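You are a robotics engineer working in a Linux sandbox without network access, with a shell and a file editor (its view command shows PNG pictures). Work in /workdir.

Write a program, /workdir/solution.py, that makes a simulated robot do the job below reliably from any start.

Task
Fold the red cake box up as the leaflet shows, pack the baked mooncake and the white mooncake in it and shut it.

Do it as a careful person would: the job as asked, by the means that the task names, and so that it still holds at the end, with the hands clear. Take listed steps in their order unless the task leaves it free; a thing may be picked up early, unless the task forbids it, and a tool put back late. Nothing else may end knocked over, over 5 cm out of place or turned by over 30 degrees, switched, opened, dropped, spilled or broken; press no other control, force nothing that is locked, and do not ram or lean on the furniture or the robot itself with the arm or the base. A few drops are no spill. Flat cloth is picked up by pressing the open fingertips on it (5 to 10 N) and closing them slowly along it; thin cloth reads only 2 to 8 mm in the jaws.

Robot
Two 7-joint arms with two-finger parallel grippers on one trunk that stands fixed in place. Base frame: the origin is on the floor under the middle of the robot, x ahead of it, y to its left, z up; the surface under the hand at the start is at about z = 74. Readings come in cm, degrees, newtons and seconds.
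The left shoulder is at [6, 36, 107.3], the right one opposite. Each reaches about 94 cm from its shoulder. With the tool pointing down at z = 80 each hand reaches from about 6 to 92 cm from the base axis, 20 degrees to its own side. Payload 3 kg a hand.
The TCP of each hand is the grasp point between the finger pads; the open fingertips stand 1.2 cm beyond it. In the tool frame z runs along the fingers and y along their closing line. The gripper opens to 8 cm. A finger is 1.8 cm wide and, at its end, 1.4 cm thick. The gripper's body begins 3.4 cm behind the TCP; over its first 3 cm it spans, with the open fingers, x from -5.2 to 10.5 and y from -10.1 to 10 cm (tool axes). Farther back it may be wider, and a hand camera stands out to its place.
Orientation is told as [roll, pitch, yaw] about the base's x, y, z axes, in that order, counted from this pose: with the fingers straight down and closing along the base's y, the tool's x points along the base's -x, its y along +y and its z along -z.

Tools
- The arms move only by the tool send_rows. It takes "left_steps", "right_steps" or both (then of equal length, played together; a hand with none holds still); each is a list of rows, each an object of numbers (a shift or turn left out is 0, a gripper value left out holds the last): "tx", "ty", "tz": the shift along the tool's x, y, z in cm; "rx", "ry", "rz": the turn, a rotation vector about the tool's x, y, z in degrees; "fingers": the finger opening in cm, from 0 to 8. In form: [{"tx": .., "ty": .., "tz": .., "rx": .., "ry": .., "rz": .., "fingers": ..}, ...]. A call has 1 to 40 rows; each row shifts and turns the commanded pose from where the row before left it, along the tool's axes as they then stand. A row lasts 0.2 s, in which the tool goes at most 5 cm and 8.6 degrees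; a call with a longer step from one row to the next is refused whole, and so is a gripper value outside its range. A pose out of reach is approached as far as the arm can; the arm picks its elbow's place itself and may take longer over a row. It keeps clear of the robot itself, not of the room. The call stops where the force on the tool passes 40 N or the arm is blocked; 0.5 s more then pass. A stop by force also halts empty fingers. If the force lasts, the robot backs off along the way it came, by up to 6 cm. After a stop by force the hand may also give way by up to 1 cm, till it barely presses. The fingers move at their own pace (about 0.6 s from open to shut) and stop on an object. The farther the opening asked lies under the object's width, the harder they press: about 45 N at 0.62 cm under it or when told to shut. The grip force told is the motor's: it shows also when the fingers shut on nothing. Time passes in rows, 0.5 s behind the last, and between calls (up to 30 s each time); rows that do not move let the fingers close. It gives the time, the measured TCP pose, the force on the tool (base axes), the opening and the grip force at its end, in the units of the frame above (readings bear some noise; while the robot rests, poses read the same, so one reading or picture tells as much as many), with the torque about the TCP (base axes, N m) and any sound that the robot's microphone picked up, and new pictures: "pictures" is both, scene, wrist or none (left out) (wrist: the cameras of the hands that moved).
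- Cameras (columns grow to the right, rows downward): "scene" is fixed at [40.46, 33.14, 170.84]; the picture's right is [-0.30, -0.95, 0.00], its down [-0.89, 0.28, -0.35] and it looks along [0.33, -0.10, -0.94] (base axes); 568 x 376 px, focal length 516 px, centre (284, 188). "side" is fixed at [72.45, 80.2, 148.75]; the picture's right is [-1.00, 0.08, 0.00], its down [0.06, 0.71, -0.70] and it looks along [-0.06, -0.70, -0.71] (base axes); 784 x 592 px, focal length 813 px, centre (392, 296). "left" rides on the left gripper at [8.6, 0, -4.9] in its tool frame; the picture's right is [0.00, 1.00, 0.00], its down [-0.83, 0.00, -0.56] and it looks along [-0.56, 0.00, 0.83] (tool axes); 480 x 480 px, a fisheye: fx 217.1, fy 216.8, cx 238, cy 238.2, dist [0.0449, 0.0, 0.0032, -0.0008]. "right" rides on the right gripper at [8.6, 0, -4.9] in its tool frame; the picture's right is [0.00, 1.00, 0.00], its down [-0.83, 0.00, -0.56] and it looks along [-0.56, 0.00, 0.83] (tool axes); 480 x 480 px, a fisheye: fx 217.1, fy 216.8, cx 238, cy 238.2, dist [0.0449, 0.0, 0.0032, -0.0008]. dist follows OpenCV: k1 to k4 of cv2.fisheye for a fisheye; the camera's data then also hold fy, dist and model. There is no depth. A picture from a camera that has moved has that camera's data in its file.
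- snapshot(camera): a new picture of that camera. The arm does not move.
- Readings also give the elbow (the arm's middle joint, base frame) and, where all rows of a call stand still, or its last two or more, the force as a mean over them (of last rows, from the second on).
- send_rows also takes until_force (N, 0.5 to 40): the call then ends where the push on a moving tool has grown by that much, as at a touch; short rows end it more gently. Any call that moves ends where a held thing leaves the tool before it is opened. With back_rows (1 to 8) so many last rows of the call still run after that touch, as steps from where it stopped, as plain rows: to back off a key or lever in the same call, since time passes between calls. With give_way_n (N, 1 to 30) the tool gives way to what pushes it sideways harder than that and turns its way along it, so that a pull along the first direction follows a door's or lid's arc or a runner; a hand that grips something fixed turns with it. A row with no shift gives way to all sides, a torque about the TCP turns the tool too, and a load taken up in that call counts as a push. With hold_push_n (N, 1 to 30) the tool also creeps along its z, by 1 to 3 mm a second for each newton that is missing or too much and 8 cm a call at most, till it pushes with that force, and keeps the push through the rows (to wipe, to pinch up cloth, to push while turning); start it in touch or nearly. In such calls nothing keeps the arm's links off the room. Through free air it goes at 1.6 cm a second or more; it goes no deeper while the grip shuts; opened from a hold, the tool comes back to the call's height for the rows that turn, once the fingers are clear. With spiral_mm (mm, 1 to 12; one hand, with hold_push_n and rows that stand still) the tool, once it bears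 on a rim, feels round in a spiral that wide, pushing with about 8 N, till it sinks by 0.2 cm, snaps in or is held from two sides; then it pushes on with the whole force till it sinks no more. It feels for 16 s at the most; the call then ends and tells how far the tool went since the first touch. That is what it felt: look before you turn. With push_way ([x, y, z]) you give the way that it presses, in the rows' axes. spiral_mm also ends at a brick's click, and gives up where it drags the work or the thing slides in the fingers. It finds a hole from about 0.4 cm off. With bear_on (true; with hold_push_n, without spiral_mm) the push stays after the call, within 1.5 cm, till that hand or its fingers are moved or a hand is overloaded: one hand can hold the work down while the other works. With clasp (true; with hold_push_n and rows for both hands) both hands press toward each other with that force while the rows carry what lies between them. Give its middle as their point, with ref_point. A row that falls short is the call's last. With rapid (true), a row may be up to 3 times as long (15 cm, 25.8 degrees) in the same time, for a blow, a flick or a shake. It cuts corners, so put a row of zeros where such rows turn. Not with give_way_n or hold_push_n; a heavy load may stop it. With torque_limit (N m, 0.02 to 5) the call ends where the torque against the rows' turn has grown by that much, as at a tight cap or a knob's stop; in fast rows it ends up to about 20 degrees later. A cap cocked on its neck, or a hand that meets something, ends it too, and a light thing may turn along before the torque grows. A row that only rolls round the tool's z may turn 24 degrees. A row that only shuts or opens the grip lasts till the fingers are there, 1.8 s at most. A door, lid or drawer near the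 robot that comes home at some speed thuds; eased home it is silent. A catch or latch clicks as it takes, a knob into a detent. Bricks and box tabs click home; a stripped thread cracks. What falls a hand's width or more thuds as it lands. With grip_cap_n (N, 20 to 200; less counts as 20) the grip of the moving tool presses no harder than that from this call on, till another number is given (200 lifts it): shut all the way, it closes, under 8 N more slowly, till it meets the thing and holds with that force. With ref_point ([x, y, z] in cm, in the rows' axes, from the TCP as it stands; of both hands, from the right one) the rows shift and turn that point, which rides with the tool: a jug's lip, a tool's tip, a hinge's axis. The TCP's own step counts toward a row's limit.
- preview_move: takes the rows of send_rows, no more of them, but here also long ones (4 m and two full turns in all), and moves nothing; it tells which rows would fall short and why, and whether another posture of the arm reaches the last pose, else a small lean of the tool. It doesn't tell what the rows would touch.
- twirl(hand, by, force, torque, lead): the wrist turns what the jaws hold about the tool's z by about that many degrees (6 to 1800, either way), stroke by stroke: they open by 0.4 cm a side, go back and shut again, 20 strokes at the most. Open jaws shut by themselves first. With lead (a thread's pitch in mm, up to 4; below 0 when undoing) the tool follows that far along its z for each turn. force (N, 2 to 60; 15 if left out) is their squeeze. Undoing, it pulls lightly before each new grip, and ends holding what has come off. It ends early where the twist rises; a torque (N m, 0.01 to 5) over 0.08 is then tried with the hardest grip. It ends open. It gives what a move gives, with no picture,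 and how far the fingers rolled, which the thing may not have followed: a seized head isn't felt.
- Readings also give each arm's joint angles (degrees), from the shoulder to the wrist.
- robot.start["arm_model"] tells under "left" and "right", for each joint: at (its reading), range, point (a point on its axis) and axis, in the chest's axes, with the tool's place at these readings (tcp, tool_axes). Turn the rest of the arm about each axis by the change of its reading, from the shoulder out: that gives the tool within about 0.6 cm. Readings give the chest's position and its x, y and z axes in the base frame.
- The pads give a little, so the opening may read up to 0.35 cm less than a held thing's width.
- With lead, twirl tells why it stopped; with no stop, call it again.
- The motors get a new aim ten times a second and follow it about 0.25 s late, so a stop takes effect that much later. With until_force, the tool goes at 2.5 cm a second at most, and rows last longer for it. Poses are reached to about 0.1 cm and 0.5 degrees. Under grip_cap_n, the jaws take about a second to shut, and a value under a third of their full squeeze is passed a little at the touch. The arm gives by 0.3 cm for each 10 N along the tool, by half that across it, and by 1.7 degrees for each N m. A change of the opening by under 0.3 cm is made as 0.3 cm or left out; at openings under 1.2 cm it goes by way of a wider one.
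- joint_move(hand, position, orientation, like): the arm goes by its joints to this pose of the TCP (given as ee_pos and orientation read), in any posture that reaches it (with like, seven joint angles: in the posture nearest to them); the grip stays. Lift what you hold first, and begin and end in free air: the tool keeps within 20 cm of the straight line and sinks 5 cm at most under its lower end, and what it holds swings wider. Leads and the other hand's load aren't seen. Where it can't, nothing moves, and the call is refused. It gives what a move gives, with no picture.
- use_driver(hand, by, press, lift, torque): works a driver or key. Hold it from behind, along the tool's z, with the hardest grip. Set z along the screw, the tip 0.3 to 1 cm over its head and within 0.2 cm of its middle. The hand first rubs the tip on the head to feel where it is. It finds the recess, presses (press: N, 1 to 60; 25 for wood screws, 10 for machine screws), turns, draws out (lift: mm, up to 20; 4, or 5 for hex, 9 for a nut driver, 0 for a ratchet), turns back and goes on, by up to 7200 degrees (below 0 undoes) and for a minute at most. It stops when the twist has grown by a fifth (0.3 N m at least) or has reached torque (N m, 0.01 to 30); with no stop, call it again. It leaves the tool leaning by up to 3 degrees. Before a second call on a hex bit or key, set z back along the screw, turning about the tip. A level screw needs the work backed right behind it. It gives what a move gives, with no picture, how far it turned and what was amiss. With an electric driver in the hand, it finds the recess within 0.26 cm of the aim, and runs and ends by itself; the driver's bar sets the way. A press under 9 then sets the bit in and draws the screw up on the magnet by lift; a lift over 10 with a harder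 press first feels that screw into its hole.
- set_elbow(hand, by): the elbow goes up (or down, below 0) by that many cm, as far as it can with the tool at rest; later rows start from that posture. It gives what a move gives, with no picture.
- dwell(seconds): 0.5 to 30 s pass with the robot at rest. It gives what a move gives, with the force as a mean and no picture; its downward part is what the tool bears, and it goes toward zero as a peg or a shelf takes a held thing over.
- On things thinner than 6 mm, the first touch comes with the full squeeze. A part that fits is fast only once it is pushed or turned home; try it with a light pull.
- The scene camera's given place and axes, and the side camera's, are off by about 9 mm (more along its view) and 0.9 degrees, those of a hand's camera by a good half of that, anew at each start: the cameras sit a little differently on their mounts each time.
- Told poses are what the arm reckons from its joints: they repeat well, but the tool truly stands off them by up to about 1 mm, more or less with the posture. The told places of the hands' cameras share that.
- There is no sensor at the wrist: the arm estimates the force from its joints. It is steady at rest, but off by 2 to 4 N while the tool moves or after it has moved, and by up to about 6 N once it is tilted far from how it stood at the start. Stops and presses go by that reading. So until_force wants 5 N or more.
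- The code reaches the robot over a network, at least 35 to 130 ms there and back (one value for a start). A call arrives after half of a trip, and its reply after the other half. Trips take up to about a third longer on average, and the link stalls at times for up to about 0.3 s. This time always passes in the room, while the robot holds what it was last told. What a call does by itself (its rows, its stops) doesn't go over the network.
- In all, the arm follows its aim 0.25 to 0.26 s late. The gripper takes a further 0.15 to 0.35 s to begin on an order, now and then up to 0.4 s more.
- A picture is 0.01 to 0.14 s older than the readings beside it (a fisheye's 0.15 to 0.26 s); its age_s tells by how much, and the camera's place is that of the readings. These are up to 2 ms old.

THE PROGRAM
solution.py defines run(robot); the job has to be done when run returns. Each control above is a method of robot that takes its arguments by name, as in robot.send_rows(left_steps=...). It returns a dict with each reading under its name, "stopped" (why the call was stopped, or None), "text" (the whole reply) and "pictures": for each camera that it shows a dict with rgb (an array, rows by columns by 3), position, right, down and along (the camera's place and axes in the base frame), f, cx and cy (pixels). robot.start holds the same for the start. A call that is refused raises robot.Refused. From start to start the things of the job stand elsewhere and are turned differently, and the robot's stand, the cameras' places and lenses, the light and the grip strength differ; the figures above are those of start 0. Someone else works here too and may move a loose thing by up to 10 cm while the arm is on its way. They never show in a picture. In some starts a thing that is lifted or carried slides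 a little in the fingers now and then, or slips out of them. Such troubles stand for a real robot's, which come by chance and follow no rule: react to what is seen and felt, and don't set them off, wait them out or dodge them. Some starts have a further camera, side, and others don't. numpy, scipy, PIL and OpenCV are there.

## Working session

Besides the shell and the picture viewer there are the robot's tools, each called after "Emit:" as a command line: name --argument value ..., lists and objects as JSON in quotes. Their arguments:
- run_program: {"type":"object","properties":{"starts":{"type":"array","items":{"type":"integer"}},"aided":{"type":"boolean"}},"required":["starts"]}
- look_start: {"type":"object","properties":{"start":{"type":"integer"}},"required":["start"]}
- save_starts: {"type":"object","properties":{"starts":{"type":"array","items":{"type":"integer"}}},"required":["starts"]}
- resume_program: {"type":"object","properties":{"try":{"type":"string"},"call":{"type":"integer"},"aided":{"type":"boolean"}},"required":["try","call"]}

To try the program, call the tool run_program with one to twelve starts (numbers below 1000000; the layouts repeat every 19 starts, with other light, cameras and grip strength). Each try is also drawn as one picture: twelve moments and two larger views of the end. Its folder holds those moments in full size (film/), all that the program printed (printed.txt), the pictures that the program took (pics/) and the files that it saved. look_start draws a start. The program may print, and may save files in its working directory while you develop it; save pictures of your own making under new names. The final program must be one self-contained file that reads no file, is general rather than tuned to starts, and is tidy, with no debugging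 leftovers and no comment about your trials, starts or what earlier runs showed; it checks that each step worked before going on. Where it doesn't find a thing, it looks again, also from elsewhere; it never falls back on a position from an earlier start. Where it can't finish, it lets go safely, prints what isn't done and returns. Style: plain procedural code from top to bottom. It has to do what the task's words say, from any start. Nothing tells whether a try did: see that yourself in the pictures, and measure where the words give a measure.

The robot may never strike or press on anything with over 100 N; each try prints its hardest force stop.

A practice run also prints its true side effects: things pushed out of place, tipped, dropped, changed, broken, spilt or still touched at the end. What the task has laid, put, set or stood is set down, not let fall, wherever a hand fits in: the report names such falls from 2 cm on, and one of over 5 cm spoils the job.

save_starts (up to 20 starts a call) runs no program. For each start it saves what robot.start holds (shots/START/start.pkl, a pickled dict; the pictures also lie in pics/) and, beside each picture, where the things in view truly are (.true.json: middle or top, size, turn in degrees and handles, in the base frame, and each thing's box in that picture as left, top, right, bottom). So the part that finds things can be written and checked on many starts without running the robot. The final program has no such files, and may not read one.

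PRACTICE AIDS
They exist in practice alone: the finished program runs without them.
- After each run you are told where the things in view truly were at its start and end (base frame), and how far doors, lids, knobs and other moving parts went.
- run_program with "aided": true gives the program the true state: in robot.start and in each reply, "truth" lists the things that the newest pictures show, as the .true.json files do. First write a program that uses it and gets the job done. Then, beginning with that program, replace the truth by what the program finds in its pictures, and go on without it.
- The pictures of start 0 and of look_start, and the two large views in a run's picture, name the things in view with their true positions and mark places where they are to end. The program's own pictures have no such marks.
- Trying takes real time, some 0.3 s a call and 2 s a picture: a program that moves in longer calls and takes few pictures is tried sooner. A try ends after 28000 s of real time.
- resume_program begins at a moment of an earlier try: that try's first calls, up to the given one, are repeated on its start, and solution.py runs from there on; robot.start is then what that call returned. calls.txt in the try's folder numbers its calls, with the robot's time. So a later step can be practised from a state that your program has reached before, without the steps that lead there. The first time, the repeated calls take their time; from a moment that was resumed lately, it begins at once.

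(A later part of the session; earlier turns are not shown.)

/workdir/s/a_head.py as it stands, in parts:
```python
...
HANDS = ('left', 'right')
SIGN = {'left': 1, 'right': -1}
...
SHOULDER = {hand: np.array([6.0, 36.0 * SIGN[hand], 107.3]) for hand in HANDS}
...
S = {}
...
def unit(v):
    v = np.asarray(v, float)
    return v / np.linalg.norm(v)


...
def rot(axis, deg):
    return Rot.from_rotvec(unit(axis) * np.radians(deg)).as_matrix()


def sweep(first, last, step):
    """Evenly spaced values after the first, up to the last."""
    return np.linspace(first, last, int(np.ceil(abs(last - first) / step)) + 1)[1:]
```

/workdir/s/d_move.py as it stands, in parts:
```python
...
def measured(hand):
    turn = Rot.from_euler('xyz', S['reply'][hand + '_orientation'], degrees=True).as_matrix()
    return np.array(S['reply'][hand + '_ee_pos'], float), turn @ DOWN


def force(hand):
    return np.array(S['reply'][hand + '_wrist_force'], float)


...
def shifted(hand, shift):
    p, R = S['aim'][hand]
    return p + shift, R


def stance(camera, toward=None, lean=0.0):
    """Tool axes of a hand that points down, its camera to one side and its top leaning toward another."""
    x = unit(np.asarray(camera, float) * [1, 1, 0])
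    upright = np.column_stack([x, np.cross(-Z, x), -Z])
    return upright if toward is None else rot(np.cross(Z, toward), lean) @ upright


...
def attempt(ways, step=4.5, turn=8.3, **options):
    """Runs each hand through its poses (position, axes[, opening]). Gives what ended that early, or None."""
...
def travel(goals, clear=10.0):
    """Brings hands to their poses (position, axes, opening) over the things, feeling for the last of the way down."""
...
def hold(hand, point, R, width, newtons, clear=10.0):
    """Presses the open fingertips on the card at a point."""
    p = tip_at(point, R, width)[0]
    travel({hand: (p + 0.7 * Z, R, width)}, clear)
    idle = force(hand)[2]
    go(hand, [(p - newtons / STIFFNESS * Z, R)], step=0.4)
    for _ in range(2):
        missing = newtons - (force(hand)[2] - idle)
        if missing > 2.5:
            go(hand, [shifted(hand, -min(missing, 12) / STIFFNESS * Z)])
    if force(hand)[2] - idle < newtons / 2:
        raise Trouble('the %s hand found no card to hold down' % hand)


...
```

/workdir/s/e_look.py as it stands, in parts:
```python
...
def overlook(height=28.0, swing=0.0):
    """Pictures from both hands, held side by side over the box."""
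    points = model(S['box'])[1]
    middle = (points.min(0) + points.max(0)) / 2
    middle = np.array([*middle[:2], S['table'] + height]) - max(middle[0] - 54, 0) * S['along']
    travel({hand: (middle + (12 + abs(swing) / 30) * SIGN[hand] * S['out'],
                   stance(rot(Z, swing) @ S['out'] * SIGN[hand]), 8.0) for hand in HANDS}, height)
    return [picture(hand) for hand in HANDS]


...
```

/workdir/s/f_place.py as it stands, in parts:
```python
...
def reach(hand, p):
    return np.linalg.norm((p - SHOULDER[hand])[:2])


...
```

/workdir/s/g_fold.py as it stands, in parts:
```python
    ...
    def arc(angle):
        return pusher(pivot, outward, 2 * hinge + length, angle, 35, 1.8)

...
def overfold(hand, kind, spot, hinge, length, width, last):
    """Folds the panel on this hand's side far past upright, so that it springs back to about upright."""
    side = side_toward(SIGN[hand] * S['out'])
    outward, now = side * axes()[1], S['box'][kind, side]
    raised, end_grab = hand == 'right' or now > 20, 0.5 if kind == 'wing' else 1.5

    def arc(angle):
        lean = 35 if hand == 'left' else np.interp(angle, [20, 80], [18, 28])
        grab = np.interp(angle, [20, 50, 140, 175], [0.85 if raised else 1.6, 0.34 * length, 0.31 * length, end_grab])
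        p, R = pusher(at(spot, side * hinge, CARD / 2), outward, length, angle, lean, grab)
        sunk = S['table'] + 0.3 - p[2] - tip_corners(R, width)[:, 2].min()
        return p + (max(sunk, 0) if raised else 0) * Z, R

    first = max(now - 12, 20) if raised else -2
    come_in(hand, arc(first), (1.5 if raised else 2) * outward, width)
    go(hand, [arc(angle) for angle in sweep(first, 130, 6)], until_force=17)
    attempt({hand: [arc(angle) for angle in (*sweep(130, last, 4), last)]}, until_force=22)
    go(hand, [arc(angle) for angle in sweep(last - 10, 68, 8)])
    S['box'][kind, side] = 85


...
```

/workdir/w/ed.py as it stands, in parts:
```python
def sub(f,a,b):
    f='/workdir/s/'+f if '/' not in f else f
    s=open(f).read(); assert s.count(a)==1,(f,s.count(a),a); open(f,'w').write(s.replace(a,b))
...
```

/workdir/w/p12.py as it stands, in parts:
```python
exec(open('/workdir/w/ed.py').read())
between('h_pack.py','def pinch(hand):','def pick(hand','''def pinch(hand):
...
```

```bash
cd /workdir; cat s/h_pack.py; cat w/devw.py; cat w/mk2.sh w/sum.sh w/lg.sh w/final.sh
```

```text
# ---------------------------------------------------------------- packing

def reaching(hand, p):
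    """The hand's most upright stance, its camera on the far side, in which the arm gets to that point."""
    outward = unit((p - SHOULDER[hand]) * [1, 1, 0])
    for lean in range(0, 45, 2):
        R = stance(outward, -outward, lean)
        if np.linalg.norm(p - HAND_LENGTH * R[:, 2] - 8.8 * R[:, 0] - SHOULDER[hand]) < 71.2:
            break
    return R, lean


def view_of(hand, p):
    """A picture from high over a point."""
    outward, short = unit((p - SHOULDER[hand]) * [1, 1, 0]), np.clip(reach(hand, p) - 55, 0, 14)
    place = np.array([*p[:2], S['table'] + 22]) - short * outward
    travel({hand: (place, stance(outward, -outward, 1.4 * short), 7.5)}, 22)
    return picture(hand)


def find_cake(cake):
    """Where the cake is now, seen from above by the nearer hand, which stays there; and that hand."""
    guess = S['cakes'][cake]
    for wide in (False, True, True):
        if wide:
            travel({hand: rest_pose(hand) for hand in HANDS}, 35)
            guess = spot_cake(picture('scene'), cake, guess, 45)[1]
        hand = min(HANDS, key=lambda h: reach(h, guess) - 0.7 * SIGN[h])
        travel({OTHER[hand]: rest_pose(OTHER[hand])}, 28)
        view = view_of(hand, guess)
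        score, place = spot_cake(view, cake, guess, 14)
        if score > 0.5:
            S['cakes'][cake] = spot_cake(view, cake, place, 2, footing(view, place))[1]
            return hand
    raise Trouble('the %s mooncake is not to be seen' % cake)


def footing(view, place):
    """How high over the table a cake stands there: on its board, on the bare table or on the box's floor."""
    ring = np.array([[place[:2] + 3.9 * heading(angle)[:2] for angle in range(0, 360, 10)]])
    if inside_box(place):
        return CARD
    return 0.0 if is_wood(colours(view, ring)).mean() > 0.7 else BOARD


def inside_box(place):
    u, v = axes()
    return abs((place - at(0)) @ u) < 4 and abs((place - at(0)) @ v) < 6.3


def pinch(hand):
    """Shuts the jaws to barely under the cake's width, each time from wide open, till they hold it lightly."""
    pose, width = S['aim'][hand], 2 * CAKE_RADIUS - 0.13
    for _ in range(9):
        attempt({hand: [(*pose, width)] * 7})
        squeeze = jaws(hand)[1]
        if squeeze > 1.9:
            return
        attempt({hand: [(*pose, 7.6)] * 6})
        width -= (2.4 - squeeze) / 25
    raise Trouble('the jaws did not meet the cake')


def holding(hand, cake):
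    """Whether the jaws feel the cake or the hand's camera shows it between them."""
    if jaws(hand)[1] > 1.1:
        return True
    p = measured(hand)[0]
    return looks_like(cake, colours(picture(hand), grid(p, 1.2, 0.2), p[2] - S['table'])).mean() > 0.7


def pick(hand, cake):
    """Takes the cake a little above its middle, and gives the hand's lean."""
    for _ in range(3):
        place = S['cakes'][cake]
        R, lean = reaching(hand, place + GRIP_RISE * Z)
        p = place + GRIP_RISE * Z - PAD * R[:, 2]
        travel({hand: (p - 6 * R[:, 2], R, 7.6)}, 7)
        score, seen = spot_cake(picture(hand), cake, place, 11, place[2] - S['table'] - CAKE_HEIGHT / 2)
        if score < 0.45:
            break
        S['cakes'][cake], p = seen, p + seen - place
        if np.linalg.norm(seen - place) < 1.2:
            fault = attempt({hand: [(p - 4 * R[:, 2], R), (p, R)]}, until_force=8)
            if fault and np.linalg.norm(measured(hand)[0] - p) > 1.1:
                raise Trouble(fault)
            pinch(hand)
            return lean
    raise Trouble('the %s mooncake is not where it was' % cake)


def carry(hand, cake, p, R, height):
    """Carries the held cake to a pose, at that height over the table."""
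    for leg, step in ((slice(0, 1), 1.2), (slice(1, None), 2.5), (slice(0, 0), 1.0)):
        for tries_left in (3, 2, 1, 0):
            fault = attempt({hand: [pose[:2] for pose in route(hand, p, R, 0, height)[leg]] or [(p, R)]}, step, turn=5)
            if not holding(hand, cake):
                raise Trouble('the %s mooncake has slipped out of the jaws' % cake)
            if not fault:
                break
            if not tries_left:
                raise Trouble(fault)


def set_down(hand, cake, slot, tilt):
    """Takes the held cake just over the walls, sets it on its far edge, rolls it flat and lets go."""
    far = side_toward(S['along']) * axes()[1]
    R, start = stance(far, -far, min(tilt, 6)), S['aim'][hand]
    height = CAKE_HEIGHT / 2 + GRIP_RISE

    def rolled(angle):
        pads = slot + (CAKE_RADIUS * (1 - cos(angle)) + height * sin(angle)) * far
        return pads + (CAKE_RADIUS * sin(angle) + height * cos(angle)) * Z - PAD * R[:, 2], R

    first = max(tilt - 6, 0)
    p = rolled(first)[0]
    clear = p[2] - S['table'] + WALL + 1.5
    try:
        carry(hand, cake, p + 0.5 * Z, R, clear)
        attempt({hand: [rolled(angle) for angle in (first, *sweep(first, 0, 4))]}, step=0.25)
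    except Trouble:
        if holding(hand, cake):
            carry(hand, cake, *start, clear)
        raise
    attempt({hand: [(*S['aim'][hand], 6.2)] * 5})
    go(hand, [(S['aim'][hand][0] + 8 * Z, R, 6.2)], step=1.5)


def packed_place(cake):
    """Where the last look shows the cake in the box, or None."""
    score, place = max((spot_cake(view, cake, at(0), 12, CARD) for view in S['views']), key=lambda pair: pair[0])
    return place if score > 0.4 and inside_box(place) else None


def pack(cake):
    if packed_place(cake) is None:
        hand = find_cake(cake)
        taken = [(place - at(0)) @ axes()[1] for place in S['packed'].values()]
        slot = at(-0.17, -3.6 * (np.sign(taken[0]) if taken else side_toward(S['along'])), CARD)
        set_down(hand, cake, slot, pick(hand, cake))
        look()
    place = packed_place(cake)
    if place is None:
        raise Trouble('the %s mooncake is not in the box' % cake)
    S['packed'][cake] = place
    del S['cakes'][cake]


# ---------------------------------------------------------------- shutting

def backer(back, lid, lean, distance):
    """The pose at which the corner of the hand's body bears on the lid's outside, that far from its hinge."""
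    u = axes()[0]
    R = stance(-u, -u, lean)
    corner = lid_point(back, lid, distance) - CARD / 2 * (u * sin(back + lid) + Z * cos(back + lid))
    return corner - R @ BODY_CORNER, R


def backed(lid, lean=0.0):
    """As backer, with the fingers against the upright back wall as well."""
    overhang = -BODY_CORNER[0] - FINGER_HALF
    return backer(90, lid, lean, (overhang - 0.2 * cos(lean) + CARD / 2 * cos(lid + lean)) / sin(lid + lean))


def tucker(lid, flap, lean):
    """The pose at which the fingertips, kept over the front wall's top, hold the flap at that angle to the lid."""
    u, slope, hinge = axes()[0], 90 - lid - flap, lid_point(90, lid, LID)
    gap = CARD / 2 + 2 * FINGER_HALF * max(0, sin(slope + 90 - lean))
    length = min(2.4, hinge[2] - S['table'] - 5.9)
    edge = hinge + length * (u * cos(slope) + Z * sin(slope)) + gap * (Z * cos(slope) - u * sin(slope))
    return edge_at(edge, u, lean)


def tuck():
    """The left hand swings the back wall and the lid over while the right holds the front and then tucks the flap in."""
    hang_lid(1.3, 9)
    u = axes()[0]
    stand_by('left')
    hold('right', at(7.3, 0, 4.62), stance(u, u, 45), 8, 17)
    first = min(lid_rise(), 55) - 15
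    beyond = (model(S['box'])[1] @ u).min() - 4.3 - backer(first, 0, 52, 6)[0] @ u
    come_in('left', backer(first, 0, 52, 6), beyond * u, 6)
    go('left', [backer(back, 3, np.interp(back, [40, 90], [52, 20]), 6) for back in sweep(first, 90, 5)], step=1.2)
    go('left', [backer(90, 18, 12, 6), backer(90, 28, 8, 5.8)], step=0.5)
    idle = force('left')[2]
    go('left', [backed(42), backed(52), backed(63, -3)], step=0.3)
    if force('left')[2] > idle + 17:
        raise Trouble("the lid's wings do not go in")
    go('right', [shifted('right', 0.8 * Z + 0.3 * u), edge_at(at(10, 0, 8.5), u, 48)], step=0.6)
    go('right', [edge_at(at(10, 0, 11.3), u, 48), tucker(63, 32, 48)], step=1.5)
    go('right', [tucker(63, flap, np.interp(flap, [60, 107], [48, 22])) for flap in (*sweep(32, 108, 4), 108, 108)],
       step=0.4, turn=4)
    idle = force('left')[2]
    for lid, flap in ((67, 108), (71, 109), (75, 108), (79, 102), (82, 95)):
        S['aim']['left'] = measured('left')
        move({'left': [backed(lid, -6)], 'right': [tucker(lid, flap, 22)]}, step=0.3)
        if force('left')[2] > idle + 17:
            raise Trouble('the flap does not go in behind the front wall')
    go('right', [shifted('right', 2.5 * u + 0.5 * Z), shifted('right', 2.5 * u + 3.5 * Z), edge_at(at(3.8, 0, 9), u, 25)],
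       step=1)


def shut():
    """Tucks the flap in, unless it is in, and presses the lid home."""
    tucked = S['box']['back'] + S['box']['lid'] > 160
    u = axes()[0]
    if tucked:
        travel({'left': rest_pose('left'), 'right': (*edge_at(at(3.8, 0, 10), u, 25), 8.0)})
    else:
        tuck()
    attempt({'right': [edge_at(at(3.8, 0, 5.6), u, 25)]}, step=0.3, until_force=14)
    go('right', [shifted('right', 0.8 * Z), shifted('right', 7 * Z + 3 * u)], step=0.8)
    if not tucked:
        go('left', [shifted('left', 3 * Z - 0.5 * u), shifted('left', 10 * Z - 8 * u)], step=1)
    S['box'].update(back=88, lid=92, flap=87)
    look(*BACK)
    if S['box']['back'] + S['box']['lid'] < 168 or any(packed_place(cake) is not None for cake in CAKES):
        raise Trouble('the lid does not stay shut')


# ---------------------------------------------------------------- the job

# Each step: what it does, how, and the creases that may stand at any angle when it has gone wrong.
STEPS = (('finding the blank', survey, None),
         ('folding the sides up', fold_sides, SIDES + EARS),
         ('folding the ears in', fold_ears, SIDES + EARS),
         ('rolling the front wall over', roll_front, SIDES + ['front']),
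         ("folding the lid's wings up", fold_wings, WINGS),
         ("folding the lid's flap up", fold_flap, ['flap']),
         ('raising the back wall', raise_back, BACK),
         ('packing the baked mooncake', lambda: pack('baked'), BACK),
         ('packing the white mooncake', lambda: pack('white'), BACK),
         ('shutting the lid', shut, BACK))


def carry_out(step, creases):
    """Does a step, trying again from a new look after any trouble. Gives the last trouble if it never worked."""
    fault = None
    for _ in range(3):
        try:
            if fault and creases:
                look(*creases)
            step()
            return None
        except (Trouble, S['robot'].Refused) as trouble:
            fault = str(trouble)
            retreat()
    return fault


def run(robot):
    S.update(robot=robot, reply=robot.start, table=74.0, mounts={}, cakes={}, packed={}, clicks=0)
    S.update(out=heading(90), along=heading(0), edge=np.inf, folds={name: 0.0 for name in CREASES})
    S['aim'] = {hand: measured(hand) for hand in HANDS}
    S['box'] = {'x': 55.0, 'y': 0.0, 'yaw': 0.0, **S['folds']}
    for number, (_, step, creases) in enumerate(STEPS):
        fault = carry_out(step, creases)
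        if fault:
            print('Not done: %s (%s).' % (', '.join(name for name, *_ in STEPS[number:]), fault))
            break
    else:
        print('The box is folded, packed and shut.')
    attempt({hand: route(hand, *rest_pose(hand), 35) for hand in HANDS})


# ================================================================ development wrapper
import json, sys, time, traceback
np.set_printoptions(precision=2, suppress=True, linewidth=200)
D = {'T': {}, 'n': 0, 'last': {}, 'log': None}
TN = {'front': 'front wall', 'back': 'back wall', 'lid': 'lid', 'flap': 'lid flap', 'top': 'front wall top', 'inner': 'inner wall'}
def log(*a):
    if D['log'] is None: D['log'] = open('log.txt', 'w')
    print(*a, file=D['log']); D['log'].flush()
def note(r):
    t = r.get('truth')
    if t:
        for x in (t['things'] if isinstance(t, dict) and 'things' in t else t): D['T'][x['name']] = x
def extra(r):
    return ' / '.join(l for l in r['text'].split('\n') if not l.startswith(('left_', 'right_', 'chest', 'clock', 'stops so', 'left joints', 'right joints')))[:330]
def angles():
    return {''.join(w[0] for w in n[13:].split()): t['now'] for n, t in D['T'].items() if 'now' in t}
def true_box():
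    b = D['T'].get('red cake box')
    if b is None: return S['box']['x'], S['box']['y'], S['box']['yaw'], 0, 0
    return b['centre'][0], b['centre'][1], wrap(b['yaw'] - 90), b['tilt'], b['centre'][2] - 74
def stack():
    f, names = sys._getframe(3), []
    while f and f.f_code.co_name != 'carry_out':
        if f.f_code.co_name not in ('move', 'go', 'attempt', '<lambda>', '<genexpr>', '<listcomp>', 'call', 'wrapped'): names.append('%s' % f.f_code.co_name + (':%d' % f.f_lineno if not names else ''))
        f = f.f_back
    return '<'.join(names[:3])
def st(r, tag):
    x, y, yaw, tilt, z = true_box(); c = np.array([x, y, 74.0]); u, v = heading(yaw), heading(yaw + 90)
    o = '%d t%.0f %s' % (D['n'], r['clock'], tag)
    for h in HANDS:
        p = np.array(r[h + '_ee_pos']) - c; F = np.array(r[h + '_wrist_force'])
        if p[2] < 21: o += ' |%s %.2f %.2f %.2f F %.0f %.0f %.0f w%.2f g%.1f' % (h[0], p @ u, p @ v, p[2], F @ u, F @ v, F[2], r[h + '_grip_width'], r[h + '_gripper_force'])
    b = (round(x, 1), round(y, 1), round(yaw), round(tilt))
    if b != D.get('b'): o += ' |box %s %s y%s t%s' % b
    D['b'] = b
    ch = {k: a for k, a in angles().items() if abs(D['last'].get(k, 0) - a) > 0.9}
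    D['last'].update(ch)
    log(o, ' '.join('%s=%.0f' % kv for kv in sorted(ch.items())), extra(r))
class Proxy:
    def __init__(self, robot): self.r = robot; self.Refused = robot.Refused; self.start = robot.start
    def __getattr__(self, name):
        def call(*a, **k):
            D['n'] += 1; D['name'] = name
            try: r = getattr(self.r, name)(*a, **k)
            except self.Refused as e:
                log(D['n'], 'REFUSED', name, e); raise
            note(r)
            if name != 'snapshot': open('texts.txt', 'a').write('--- %d\n%s\n' % (D['n'], r['text']))
            def inner(): st(r, stack())
            if name != 'snapshot': inner()
            if name == 'send_rows' and (r['stopped'] or 'out of reach' in r['text']):
                log('     joints', *[(h, np.round(r[h + '_joint angles']).astype(int).tolist(), np.round(r[h + '_ee_pos'], 1).tolist()) for h in HANDS])
            return r
        return call
def short(name): return name if isinstance(name, str) else name[0].replace(' ', '') + '%+d' % name[1]
def compare(tag, creases=()):
    x, y, yaw, tilt, z = true_box(); b = S['box']
    log('  ==', tag, 'err %.2f %.2f yaw %.1f' % (b['x'] - x, b['y'] - y, wrap(b['yaw'] - yaw)), 'at %.1f %.1f %.0f' % (b['x'], b['y'], b['yaw']),
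        ' '.join('%s=%.0f' % (short(n), b[n]) for n in creases), '| true', ' '.join('%s=%.0f' % kv for kv in sorted(angles().items()) if abs(kv[1]) > 2), '| share', D.get('share'))
_look, _fit_box, _carry_out, _run, _Trouble = look, fit_box, carry_out, run, Trouble
def fit_box(*a, **k):
    r = _fit_box(*a, **k); D['share'] = round(float(r[1]), 2); return r
def look(*creases, **k):
    t = time.process_time(); before = dict(S['box'])
    try: return _look(*creases, **k)
    finally:
        import pickle; pickle.dump(dict(before=before, after=S['box'], creases=creases, views=S.get('views'), T=D['T'], mounts=S['mounts'], table=S['table']), open('look_%03d.pkl' % D['n'], 'wb'))
        compare('look cpu %.1f' % (time.process_time() - t), creases)
class Trouble(Exception):
    def __init__(self, text): super().__init__(text); log('  !! TROUBLE', text); D.setdefault('troubles', []).append('%d:%s' % (D['n'], str(text)[:60]))
def plain(x):
    if isinstance(x, np.ndarray): return {'np': x.tolist()}
    if isinstance(x, dict): return {'dict': [[list(k) if isinstance(k, tuple) else k, plain(v)] for k, v in x.items()]}
    if isinstance(x, (tuple, list)): return {'list': [plain(v) for v in x]}
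    return x.item() if isinstance(x, np.generic) else x
def unplain(x):
    if not isinstance(x, dict): return x
    if 'np' in x: return np.array(x['np'])
    if 'list' in x: return [unplain(v) for v in x['list']]
    return {tuple(k) if isinstance(k, list) else k: unplain(v) for k, v in x['dict']}
class Enough(BaseException): pass
def carry_out(step, creases):
    number = [s[1] for s in STEPS].index(step)
    if RESUME and number < RESUME['step']: return None
    if RESUME and number == RESUME['step']:
        S.update(unplain(RESUME['S'])); D['n'] = RESUME['call']; D['T'].update(RESUME['T']); note(S['reply'])
    json.dump({'step': number, 'call': D['n'], 'T': D['T'], 'S': plain({k: v for k, v in S.items() if k not in ('robot', 'reply', 'views')})}, open('state_%d.json' % number, 'w'))
    if number > LAST: raise Enough
    log('#### STEP', number, STEPS[number][0], 'after call', D['n'])
    fault = _carry_out(step, creases)
    if number == 0 and not fault:
        compare('survey'); log('  out', S['out'], 'edge', S['edge'], 'mounts', S['mounts'], 'table', S['table'])
    for c in CAKES:
        t = D['T'].get(c + ' mooncake'); mine = {**S['cakes'], **S['packed']}.get(c)
        if t and mine is not None and number in (0, 7, 8): log('  cake', c, 'err', mine - t['centre'], 'true', t['centre'], 'tilt', t['tilt'])
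    return fault
def run(robot):
    note(robot.start)
    try: _run(Proxy(robot))
    except Enough: print('stopped after step', LAST)
    except Exception: log(traceback.format_exc()); print(traceback.format_exc()[-600:])
    print('troubles', D.get('troubles'), 'calls', D['n'], 'clock %.0f' % S['reply']['clock'])
#!/bin/sh
# mk2.sh [LAST] | mk2.sh RUN STEP [LAST]
cd /workdir
cat s/a_head.py s/b_see.py s/c_find.py s/d_move.py s/e_look.py s/f_place.py s/g_fold.py s/h_pack.py w/devw.py > solution.py
if [ $# -ge 2 ]; then
  f=$(ls runs/$1*/state_$2.json)
  python - "$f" "${3:-99}" <<'P' >> solution.py
import json,sys
d=json.load(open(sys.argv[1])); print('RESUME =',repr(d)); print('LAST =',sys.argv[2]); print('resume',sys.argv[1].split('/')[1],'call',d['call'],file=sys.stderr)
P
else
  echo "RESUME = None; LAST = ${1:-99}" >> solution.py
fi
python -c "import ast;ast.parse(open('/workdir/solution.py').read())"
#!/bin/sh
# sum.sh RUN: looks, troubles and steps only
for d in /workdir/runs/$1_start*; do echo "=== $(basename $d)"; grep -E "^(####|  ==|  !!|  cake|Traceback)|stopped in|out of reach|REFUSED" $d/log.txt | sed -E 's/ \(the readings are from after the stop\)//; s/; the commanded pose is now the measured one//; s/approached as far as the arm can: //; s/\|[lr] [-0-9. ]+F[-0-9. ]+w[0-9.]+ g[-0-9.]+ //g; s/look cpu [0-9.]+ //' | cut -c1-${2:-210}; done
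#!/bin/sh
# lg.sh RUN START FROM TO [WIDTH]: compact log without routine lines
f=$(ls /workdir/runs/$1_start$2/log.txt)
awk -v a=${3:-0} -v b=${4:-9999} '{ if ($1 ~ /^[0-9]+$/) n=$1 } n>=a && n<=b' $f | grep -v -E "^[0-9]+ t[0-9]+ (travel|lift|hold|stand_by|let_go|retreat|come_in):[^ ]* (\|[lr] [-0-9. ]+F[-0-9. ]+w[0-9.]+ g[-0-9.]+ )*(\|box [-0-9. ]+y-?[0-9]+ t0 )? *$" | sed -E 's/ \(the readings are from after the stop\)//; s/; the commanded pose is now the measured one//; s/approached as far as the arm can: //; s/<[a-z_]+<[a-z_]+ / /' | cut -c1-${5:-260}
#!/bin/sh
cd /workdir
cat s/a_head.py s/b_see.py s/c_find.py s/d_move.py s/e_look.py s/f_place.py s/g_fold.py s/h_pack.py > solution.py
python -m pyflakes solution.py 2>/dev/null; awk 'length > 120 {print "long line " NR}' solution.py
```

```bash
cd /workdir
sh w/sum.sh 053 200 | awk '/=== 053_start(0|10|16)$/{p=1} /=== 053_start(1|12|15|3|9)$/{p=0} p' | grep -A14 "STEP 6" | head -60; cat s/b_see.py s/c_find.py
```

```text
#### STEP 6 raising the back wall after call 316
329 t771 travel:503<overlook<look  right hand out of reach, row 19 (row 19: the arm is stretched; short by 3.2 cm and 2.0 degrees)
331 REFUSED joint_move it found no way there; nothing moved
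332 t776 travel:503<overlook<look  right hand out of reach, row 3 (row 3: the arm is stretched; short by 1.1 cm and 1.0 degrees)
334 REFUSED joint_move it found no way there; nothing moved
335 t777 travel:503<overlook<look  right hand out of reach, row 2 (row 2: the arm is stretched; short by 0.5 cm and 0.0 degrees)
  !! TROUBLE a hand fell short
  == err -0.08 0.03 yaw -0.2 at 52.6 24.3 -70  | true fw=90 iw=98 lbe=73 lf=44 lfe=90 llw=91 ls=89 rbe=74 rfe=90 rlw=91 rs=91 wt=80 | share 0.81
338 t781 retreat:569  right hand out of reach, row 1 (row 1: the arm is stretched; short by 2.4 cm and 0.0 degrees)
345 t799 travel:503<overlook<look  right hand out of reach, row 19 (row 19: the arm is stretched; short by 3.2 cm and 2.0 degrees)
347 REFUSED joint_move it found no way there; nothing moved
348 t804 travel:503<overlook<look  right hand out of reach, row 3 (row 3: the arm is stretched; short by 1.1 cm and 1.0 degrees)
350 REFUSED joint_move it found no way there; nothing moved
351 t806 travel:503<overlook<look  right hand out of reach, row 2 (row 2: the arm is stretched; short by 0.5 cm and 0.0 degrees)
  !! TROUBLE a hand fell short
--
#### STEP 6 raising the back wall after call 290
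303 t745 travel:503<overlook<look  right hand out of reach, row 19 (row 19: the arm is stretched; short by 3.2 cm and 2.0 degrees)
305 REFUSED joint_move it found no way there; nothing moved
306 t750 travel:503<overlook<look  right hand out of reach, row 3 (row 3: the arm is stretched; short by 1.2 cm and 1.0 degrees)
308 REFUSED joint_move it found no way there; nothing moved
309 t752 travel:503<overlook<look  right hand out of reach, row 2 (row 2: the arm is stretched; short by 0.6 cm and 0.0 degrees)
  !! TROUBLE a hand fell short
  == err -0.02 -0.02 yaw -0.0 at 52.7 24.4 -70  | true bw=4 fw=90 iw=98 lbe=73 lf=44 lfe=90 llw=92 ls=89 rbe=75 rfe=90 rlw=89 rs=90 wt=82 | share 0.84
312 t756 retreat:569  right hand out of reach, row 1 (row 1: the arm is stretched; short by 2.4 cm and 0.0 degrees)
319 t774 travel:503<overlook<look  right hand out of reach, row 19 (row 19: the arm is stretched; short by 3.5 cm and 2.0 degrees)
321 REFUSED joint_move it found no way there; nothing moved
322 t779 travel:503<overlook<look  right hand out of reach, row 3 (row 3: the arm is stretched; short by 1.2 cm and 1.0 degrees)
324 REFUSED joint_move it found no way there; nothing moved
325 t781 travel:503<overlook<look  right hand out of reach, row 2 (row 2: the arm is stretched; short by 0.6 cm and 0.0 degrees)
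  !! TROUBLE a hand fell short
--
#### STEP 6 raising the back wall after call 343
356 t877 travel:503<overlook<look  right hand out of reach, row 19 (row 19: the arm is stretched; short by 2.8 cm and 2.0 degrees)
358 REFUSED joint_move it found no way there; nothing moved
359 t882 travel:503<overlook<look  right hand out of reach, row 3 (row 3: the arm is stretched; short by 0.7 cm and 0.0 degrees)
361 REFUSED joint_move it found no way there; nothing moved
362 t884 travel:503<overlook<look  right hand out of reach, row 2 (row 2: the arm is stretched; short by 0.3 cm and 0.0 degrees)
  !! TROUBLE a hand fell short
  == err 0.21 -0.02 yaw 0.1 at 52.3 24.1 -70  | true bw=2 fw=89 iw=96 lbe=74 lf=45 lfe=90 llw=93 ls=89 rbe=76 rfe=90 rlw=90 rs=90 wt=83 | share 0.86
365 t888 retreat:569  right hand out of reach, row 1 (row 1: the arm is stretched; short by 2.4 cm and 0.0 degrees)
372 t906 travel:503<overlook<look  right hand out of reach, row 19 (row 19: the arm is stretched; short by 2.8 cm and 2.0 degrees)
374 REFUSED joint_move it found no way there; nothing moved
375 t911 travel:503<overlook<look  right hand out of reach, row 3 (row 3: the arm is stretched; short by 0.7 cm and 1.0 degrees)
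377 REFUSED joint_move it found no way there; nothing moved
378 t914 travel:503<overlook<look  right hand out of reach, row 3 (row 3: the arm is stretched; short by 0.4 cm and 0.0 degrees)
  !! TROUBLE a hand fell short


# ---------------------------------------------------------------- seeing

def eye(view, mount=None):
    """The camera's place and axes, put right by the shift and turn that were found for its mount."""
    mount = S['mounts'].get(view['camera'], np.zeros(6)) if mount is None else mount
    axes = np.column_stack([view['right'], view['down'], view['along']])
    return view['position'] + axes @ mount[:3], axes @ Rot.from_rotvec(np.radians(mount[3:])).as_matrix()


def colours(view, places, height=0.0):
    """What the picture shows at a grid of places (x, y) at that height over the table. Black where it shows none."""
    origin, axes = eye(view)
    x, y, z = np.moveaxis((np.insert(places, 2, S['table'] + height, axis=-1) - origin) @ axes, -1, 0)
    radius = np.hypot(x, y) + 1e-9
    angle = np.arctan2(radius, z)
    if view.get('model') == 'fisheye':
        scale = angle * np.polyval([*view['dist'][::-1], 1], angle ** 2) / radius
        seen = angle < np.radians(60)
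    else:
        scale, seen = 1 / np.maximum(z, 1e-6), z > 0
    column = np.where(seen, view['cx'] + view['f'] * scale * x, -9)
    row = view['cy'] + view.get('fy', view['f']) * scale * y
    picture = cv2.GaussianBlur(np.float32(view['rgb']), (0, 0), 0.7)
    return cv2.remap(picture, np.float32(column), np.float32(row), cv2.INTER_LINEAR)


def grid(middle, half, step):
    ticks = np.arange(-half, half, step)
    return np.stack(np.meshgrid(middle[0] + ticks, middle[1] + ticks), -1)


def is_red(rgb):
    r, g, b = np.moveaxis(rgb, -1, 0)
    return (r > 25) & (g < 0.6 * r) & (b > 0.68 * g)


def red_patches(rgb, step):
    """The card's own red in a grid of colours, with the print, the cakes and the shadows inside it filled in."""
    red, r, g = is_red(rgb), rgb[..., 0], rgb[..., 1]
    if red.any():
        vivid = red & (r - g >= np.percentile((r - g)[red], 90))
        red &= g < r * (np.median(g[vivid] / r[vivid]) + 0.09)
    brush = np.ones((2 * round(0.5 / step) + 1,) * 2)
    return binary_fill_holes(cv2.morphologyEx(np.uint8(red), cv2.MORPH_CLOSE, brush))


def is_wood(rgb):
    r, g, b = np.moveaxis(rgb, -1, 0)
    return (g > 0.65 * r) & (b < 0.78 * g) & (g < r) & (r > 50)


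def rim(shape):
    """Points all round an outline, and the way it runs at each."""
    corners = np.insert(np.asarray(shape, float), 2, CARD / 2, axis=1)
    points, runs = [], []
    for a, b in zip(corners, np.roll(corners, -1, 0)):
        n = max(1, round(np.linalg.norm(b - a) / 0.4))
        points += [a + (b - a) * (i + 0.5) / n for i in range(n)]
        runs += [unit(b - a)] * n
    return corners, np.array(points), np.array(runs)


RIMS = {name: rim(panel[3]) for name, panel in PANELS.items()}


def model(state):
    """The box as it stands in this state: each panel's corners, and points on all rims with their runs and faces."""
    frames, corners, points, runs, faces = {}, [], [], [], []
    for name, (parent, crease, way, _) in PANELS.items():
        if parent is None:
            R, t = rot(Z, state['yaw']), np.array([state['x'], state['y'], S['table']])
        else:
            pivot, turn = np.array([*crease, CARD / 2]), rot(np.cross([*way, 0], Z), state[name])
            R, t = frames[parent]
            R, t = R @ turn, t + R @ (pivot - turn @ pivot)
        frames[name] = R, t
        corners.append(RIMS[name][0] @ R.T + t)
        points.append(RIMS[name][1] @ R.T + t)
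        runs.append(RIMS[name][2] @ R.T)
        faces.append(np.tile(R[:, 2], (len(points[-1]), 1)))
    return corners, np.vstack(points), np.vstack(runs), np.vstack(faces)


def shadow(origin, points):
    """Where the lines of sight through these points meet the table's plane."""
    return origin[:2] + (points[:, :2] - origin[:2]) * ((origin[2] - S['table']) / (origin[2] - points[:, 2:]))


def silhouette(origin, corners, places):
    """The box's shadow from that eye, drawn on a grid of places."""
    mask = np.zeros(places.shape[:2], np.uint8)
    step = places[0, 1, 0] - places[0, 0, 0]
    for panel in corners:
        polygon = np.int32((shadow(origin, panel) - places[0, 0]) / step * 16)
        cv2.fillPoly(mask, [polygon], 1, shift=4)
        cv2.polylines(mask, [polygon], True, 1, max(1, round(0.2 / step)), shift=4)
    return mask


def edge_marks(view, state, reach):
    """Looks across the model's silhouette for the edge of the red card, as far as reach to each side."""
    origin, axes = eye(view)
    corners, points, runs, faces = model(state)
    flat = shadow(origin, points)
    normals = (shadow(origin, points + 0.1 * runs) - flat) @ [[0, 1], [-1, 0]]
    normals /= np.linalg.norm(normals, axis=1, keepdims=True) + 1e-9
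    places = grid(flat.mean(0), 40, 0.1)
    mask = silhouette(origin, corners, places)

    def covered(shift):
        cell = np.clip(np.int32(np.round((flat + shift * normals - places[0, 0]) / 0.1)), 0, len(mask) - 1)
        return mask[cell[:, 1], cell[:, 0]] > 0

    outward = (covered(-0.35) & covered(-0.7) & ~covered(0.35) & ~covered(0.7)).astype(float)
    outward -= covered(0.35) & covered(0.7) & ~covered(-0.35) & ~covered(-0.7)
    index = np.flatnonzero(outward)
    flat, normals = flat[index], normals[index] * outward[index, None]
    thickness = np.abs(np.sum((shadow(origin, points[index] + CARD / 2 * faces[index]) - flat) * normals, 1))
    offsets = np.arange(-reach - 0.5, reach + 0.51, 0.1)
    rgb = colours(view, flat[:, None] + (thickness[:, None] + offsets)[..., None] * normals[:, None])
    redness, red = rgb @ [1, -2, 1], is_red(rgb)
    fall = (redness[:, :-2] - redness[:, 2:])[:, 3:-3]
    score = (fall * (red[:, :-8] & ~red[:, 8:] & (rgb[:, 8:].sum(-1) > 0)))[:, 1:-1]
    best = np.argmax(score, 1) + 1
    a, b, c = (fall[np.arange(len(fall)), best + k] for k in (-1, 0, 1))
    found = offsets[best + 4] + 0.1 * np.clip((c - a) / np.maximum(4 * b - 2 * a - 2 * c, 1e-6), -1, 1)
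    good = score.max(1) > 4
    rays = (np.insert(flat + found[:, None] * normals, 2, S['table'], axis=1) - origin) @ axes
    return index[good], normals[good], rays[good], np.sum(rgb.sum(-1).min(1) > 0)


def fit_box(views, state, free=(), cameras=(), reaches=(1.5, 0.8, 0.4, 0.4)):
    """Fits the box's place, its creases and the named cameras' mounts to the pictures. The free creases may be far off.

    Gives the new state and the share of the silhouette that agrees with it in the worst picture."""
    keys = ['x', 'y', 'yaw', *CREASES]
    expected = np.array([state[name] for name in CREASES])
    trust = np.array([1 if cameras else 0.005 if name in free else 0.012 for name in CREASES])

    def unpack(values):
        return dict(zip(keys, values)), dict(zip(cameras, values[len(keys):].reshape(-1, 6)))

    def misses(values):
        guess, mounts = unpack(values)
        points, result = model(guess)[1], []
        for view, (index, normals, rays, _) in zip(views, marks):
            origin, axes = eye(view, mounts.get(view['camera']))
            result.append(np.sum((shadow(origin, points[index]) - shadow(origin, origin + rays @ axes.T)) * normals, 1))
        return result

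    def errors(values):
        softened = reach / 4 * np.arctan(np.concatenate(misses(values)) / (reach / 4))
        return np.concatenate([softened, trust * (values[3:len(keys)] - expected), 0.1 * values[len(keys):]])

    values = np.concatenate([[state[k] for k in keys]] + [S['mounts'].get(c, np.zeros(6)) for c in cameras])
    bounds = np.transpose([RANGES.get(key, (-np.inf, np.inf)) for key in keys + [None] * 6 * len(cameras)])
    for reach in reaches:
        marks = [edge_marks(view, state, reach) for view in views]
        values = least_squares(errors, np.clip(values, *bounds), bounds=bounds, x_scale='jac', max_nfev=12).x
        state, mounts = unpack(values)
        S['mounts'].update(mounts)
    return state, min(np.sum(np.abs(m) < 0.3) / max(mark[3], 60) for m, mark in zip(misses(values), marks))


def cover(views, state):
    """How well the model's silhouette and the red around it cover each other, in the worst picture."""
    corners, points = model(state)[:2]
    places, shares = grid(points.mean(0), 45, 0.25), []
    for view in views:
        rgb, mask = colours(view, places), silhouette(eye(view)[0], corners, places)
        near = (cv2.dilate(mask, np.ones((33, 33))) > 0) & (rgb.sum(-1) > 0)
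        red = red_patches(rgb, 0.25)
        shares.append(np.sum(near & red & (mask > 0)) / max(np.sum(near & (red | (mask > 0))), 1))
    return min(shares)


def search_box(view, state, middle):
    """The place and turn in which the box, folded as in this state, best covers a red patch of the picture."""
    origin = eye(view)[0]
    places = grid(middle, 55, 0.5)
    red = cv2.morphologyEx(np.uint8(red_patches(colours(view, places), 0.5)), cv2.MORPH_OPEN, np.ones((3, 3)))
    count, labels, stats, _ = cv2.connectedComponentsWithStats(red * (places @ S['out'][:2] < S['edge'] + 25))
    best = 0, state
    for label in [k for k in range(1, count) if 120 < stats[k, cv2.CC_STAT_AREA] / 4 < 1600]:
        patch = labels == label
        centre = places[patch].mean(0)
        for yaw in range(-180, 180, 5):
            guess = {**state, 'x': centre[0], 'y': centre[1], 'yaw': yaw}
            for _ in range(3):
                mask = silhouette(origin, model(guess)[0], places) > 0
                overlap = np.sum(mask & patch) / np.sum(mask | patch)
                best = max(best, (overlap, dict(guess)), key=lambda pair: pair[0])
                if mask.any():
                    guess['x'], guess['y'] = [guess['x'], guess['y']] + centre - places[mask].mean(0)
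    return best


def rough_fit(views, state, free=()):
    """Shifts, turns and folds the model step by step till its silhouettes cover the red in the pictures."""
    places = grid(model(state)[1].mean(0), 40, 0.4)
    targets = [(eye(view)[0], colours(view, places)) for view in views]
    targets = [(origin, red_patches(rgb, 0.4), rgb.sum(-1) > 0) for origin, rgb in targets]

    def misfit(guess):
        corners = model(guess)[0]
        wrong = sum(np.sum(((silhouette(origin, corners, places) > 0) != red) & seen) for origin, red, seen in targets)
        return wrong + 0.3 * sum(abs(guess[name] - state[name]) for name in free)

    best = state
    for size in (4, 2, 1, 0.5):
        if 'lid' in free and size in (4, 1):
            swings = [{**best, 'back': back, 'lid': lid, 'flap': flap}
                      for back in range(10, 91, 10) for lid in range(0, 101, 10) for flap in (10, 50, 90)]
            best = min([best, *swings], key=misfit)
        for key, step in (('x', size), ('y', size), ('yaw', 2 * size)) * 2:
            best = min(({**best, key: best[key] + k * step} for k in (0, -1, 1)), key=misfit)
        for name in free if size < 2 else ():
            best = min(({**best, name: angle} for angle in (best[name], *range(-30, 121, 10))), key=misfit)
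    return best


def table_edge(views, first, last):
    """The longest straight edge of the table that faces between these bearings: its outward normal and offset."""
    points, outs = [], []
    for view in views:
        places = grid(view['position'], 60, 0.25)
        rgb = colours(view, places)
        wood = cv2.GaussianBlur(np.float32(is_wood(rgb)), (0, 0), 2.5)
        hidden = cv2.dilate(np.uint8((rgb.sum(-1) == 0) | (is_red(rgb) & (rgb[..., 0] > 90))), np.ones((7, 7)))
        border = (np.abs(wood - 0.5) < 0.1) & (hidden == 0)
        slope = np.stack(np.gradient(wood)[::-1], -1)[border]
        points.append(places[border])
        outs.append(np.degrees(np.arctan2(-slope[:, 1], -slope[:, 0])))
    points, outs = np.vstack(points), np.concatenate(outs)
    best = np.zeros((0, 2)), first
    for facing in np.arange(first, last, 0.5):
        alike = points[np.abs(wrap(outs - facing)) < 15]
        offsets = alike @ heading(facing)[:2]
        counts, ticks = np.histogram(offsets, np.arange(-150, 150, 0.25))
        peak = ticks[np.argmax(np.convolve(counts, [1, 1, 1, 1], 'same'))]
        best = max(best, (alike[np.abs(offsets - peak) < 0.6], facing), key=lambda pair: len(pair[0]))
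    if len(best[0]) < 80:
        return None
    normal = np.append(np.linalg.svd(best[0] - best[0].mean(0), full_matrices=False)[2][1], 0)
    normal *= np.sign(normal @ heading(best[1]))
    return normal, np.median(best[0] @ normal[:2])


def looks_like(cake, rgb):
    r, g, b = np.moveaxis(rgb, -1, 0)
    if cake == 'white':
        return (b > 0.76 * r) & (g > 0.85 * r) & (b < 1.12 * r) & (r > 70)
    return (g > 0.38 * r) & (g < 0.69 * r) & (b < 0.62 * g) & (r > 40)


def spot_cake(view, cake, middle, half, foot=BOARD):
    """How clearly a round patch of that cake's colour and size stands out near the middle, and where."""
    places = grid(middle, half + 5, 0.2)
    rgb = colours(view, places, foot + CAKE_HEIGHT / 2)
    patch = np.float32(looks_like(cake, rgb))
    radius = np.linalg.norm(grid((0, 0), 4.7, 0.2) + 0.1, axis=-1)
    disc, ring = np.float32(radius < CAKE_RADIUS - 0.2), np.float32((radius > CAKE_RADIUS + 0.7) & (radius < 4.6))
    score = cv2.filter2D(patch, -1, disc / disc.sum() - ring / ring.sum())
    score[(places @ S['out'][:2] > S['edge']) | (np.linalg.norm(places - middle[:2], axis=-1) > half)] = 0
    centre = places[np.unravel_index(np.argmax(score), score.shape)]
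    for _ in range(3):
        near = (patch > 0) & (np.linalg.norm(places - centre, axis=-1) < CAKE_RADIUS + 0.8)
        centre = places[near].mean(0) if near.any() else centre
    return score.max(), np.array([*centre, S['table'] + foot + CAKE_HEIGHT / 2])
```

```bash
cd /workdir; python - <<'E'
exec(open('/workdir/w/ed.py').read())
sub('s/e_look.py', """    travel({hand: (middle + (12 + abs(swing) / 30) * SIGN[hand] * S['out'],
                   stance(rot(Z, swing) @ S['out'] * SIGN[hand]), 8.0) for hand in HANDS}, height)
""", """    aside = (12 + abs(swing) / 30) * S['out']
    middle -= max(reach('right', middle - aside) - 73, 0) * unit((middle - aside - SHOULDER['right']) * [1, 1, 0])
    travel({hand: (middle + SIGN[hand] * aside, stance(SIGN[hand] * rot(Z, swing) @ S['out']), 8.0)
            for hand in HANDS}, height)
""")
sub('s/d_move.py', """            if not fault:
                break
            if S['reply']['stopped'] or not tries_left:
""", """            if not fault or (high and np.linalg.norm(measured(hand)[0] - goals[hand][0]) < 3):
                break
            if S['reply']['stopped'] or not tries_left:
""")
E
cat w/ed.py; sh w/mk2.sh; timeout 550 python w/mock.py 0 9 0 16 2>&1 | cut -c1-200 | tail -40
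```

```text
def sub(f,a,b):
    f='/workdir/s/'+f if '/' not in f else f
    s=open(f).read(); assert s.count(a)==1,(f,s.count(a),a); open(f,'w').write(s.replace(a,b))
def between(f,a,b,new):
    f='/workdir/s/'+f; s=open(f).read(); i=s.index(a); j=s.index(b,i) if b else len(s); open(f,'w').write(s[:i]+new+s[j:])
0.1 s33 [leaf 0.2 rcam hold:169<drag] [joint 0.9 lj4 overlook:42<look] [j5 135.8 l come_in:22<crease_right]
0.2 s33 [cake 2.2 lcam sweep_ear:122<fold_ears]
0.3 s33 [joint 0.2 lj6 let_go:186<roll_front] [j5 163.1 l let_go:186<roll_front] [miss -7.1 l overlook:42<look]
0.4 s14 [joint 2.5 lj4 come_in:21<crease_right] [j5 129.4 l come_in:22<crease_right]
0.5 s33 [arm 2.8 l6/bulge fold_flap:231] [j5 128.7 l come_in:22<fold_flap]
0.6 s33 [joint 2.0 lj4 sweep_ear:121<raise_back]
0.7 s33 [cake -0.2 lfinger carry:98<set_down]
0.8 s33 [cake -0.1 lfinger carry:98<set_down]
0.9 TROUBLE the lid does not stay shut
16.1 s33 [leaf 1.7 rcam come_in:21<overfold] [j5 129.8 l come_in:22<overfold]
16.2 s33 [arm 2.6 fore/cam hold:167<fold_ears]
16.3 s34 [joint 0.0 lj6 roll:183<roll_front] [j5 162.6 l let_go:186<roll_front] [miss -7.2 l overlook:42<look]
16.4 s14 [joint 1.5 lj4 come_in:21<overfold] [j5 131.1 l come_in:22<crease_right]
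16.5 s33 [arm 2.7 l6/bulge fold_flap:231] [j5 130.4 l come_in:22<fold_flap]
16.6 s33 [joint 0.7 lj4 sweep_ear:121<raise_back]
16.7 s33 [cake -0.1 lfinger carry:98<set_down]
16.8 s33 [cake -0.1 lfinger carry:98<set_down]
16.9 TROUBLE the lid does not stay shut
```

```bash
cd /workdir; for s in 0 10; do grep -n "STEP 4" runs/053_start$s/log.txt; done; sh w/lg.sh 053 10 215 275 230 | grep -E "overfold|hold|==" | tail -32
```

```text
192:#### STEP 4 folding the lid's wings up after call 198
182:#### STEP 4 folding the lid's wings up after call 187
  == look cpu 2.4 err -0.10 -0.01 yaw -0.2 at 40.1 10.4 -138 wing-1=1 wing+1=29 | true bw=4 fw=90 iw=98 lbe=73 lfe=90 ls=89 rbe=75 rfe=90 rlw=26 rs=91 wt=82 | share 0.98
227 t554 hold:539 |r -18.02 5.31 1.76 F 6 -2 12 w4.00 g0.1 |box 40.2 10.4 y-138 t4 l=0 
233 t570 overfold:878 |l -18.82 -7.93 2.95 F -1 -3 2 w2.48 g0.1 |r -17.91 5.41 1.74 F 10 -1 24 w4.00 g0.0 |box 40.3 10.6 y-138 t4 llw=128 
234 t573 overfold:879 |l -18.80 -6.16 2.05 F 3 -9 17 w2.48 g0.0 |r -17.91 5.41 1.74 F 9 -1 24 w4.00 g0.0 llw=172 
235 t577 overfold:880 |l -18.80 -10.64 3.08 F -1 2 0 w2.48 g0.0 |r -17.93 5.40 1.74 F 10 -1 24 w4.00 g0.0 llw=92 
241 t587 hold:539 |l -17.94 -4.89 1.59 F 1 -3 22 w3.98 g0.8 |r -17.87 13.26 7.36 F -1 -1 -2 w4.00 g0.1 |box 40.2 10.5 y-138 t4  
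246 t601 overfold:878 |l -17.94 -4.89 1.58 F 1 -4 28 w3.98 g0.7 |r -18.80 8.11 3.07 F 3 2 -0 w2.53 g1.0 rlw=126 
247 t605 overfold:879 |l -17.94 -4.89 1.58 F 1 -4 28 w3.98 g0.2 |r -18.87 6.45 2.13 F 0 2 3 w2.51 g0.1 rlw=168 
248 t609 overfold:880 |l -17.95 -4.88 1.58 F 1 -4 28 w3.98 g0.1 |r -18.77 10.83 3.25 F 0 -3 0 w2.51 g0.0 rlw=89 
  == look cpu 2.4 err -0.03 -0.00 yaw -0.3 at 40.2 10.5 -138 wing+1=93 wing-1=96 | true bw=4 fw=90 iw=98 lbe=73 lfe=90 llw=92 ls=89 rbe=75 rfe=90 rlw=89 rs=91 wt=82 | share 0.97
  == look cpu 1.6 err -0.12 -0.10 yaw 0.2 at 64.2 12.7 -45  | true bw=4 fw=90 iw=98 lbe=73 lfe=90 llw=92 ls=89 rbe=75 rfe=90 rlw=89 rs=91 wt=82 | share 0.86
```

```bash
cd /workdir; python - <<'E'
exec(open('/workdir/w/ed.py').read())
sub('g_fold.py', """    attempt({hand: [arc(angle) for angle in (*sweep(130, last, 4), last)]}, until_force=22)
""", """    idle = force(hand)[2]
    attempt({hand: [arc(angle) for angle in (*sweep(130, last, 4), last)]}, until_force=22)
    for _ in range(3):
        if kind == 'wing' and force(hand)[2] < idle + 9:
            attempt({hand: [shifted(hand, -0.2 * Z)] * 2})
""")
E
sh w/mk2.sh
```

```text
(no output)
```

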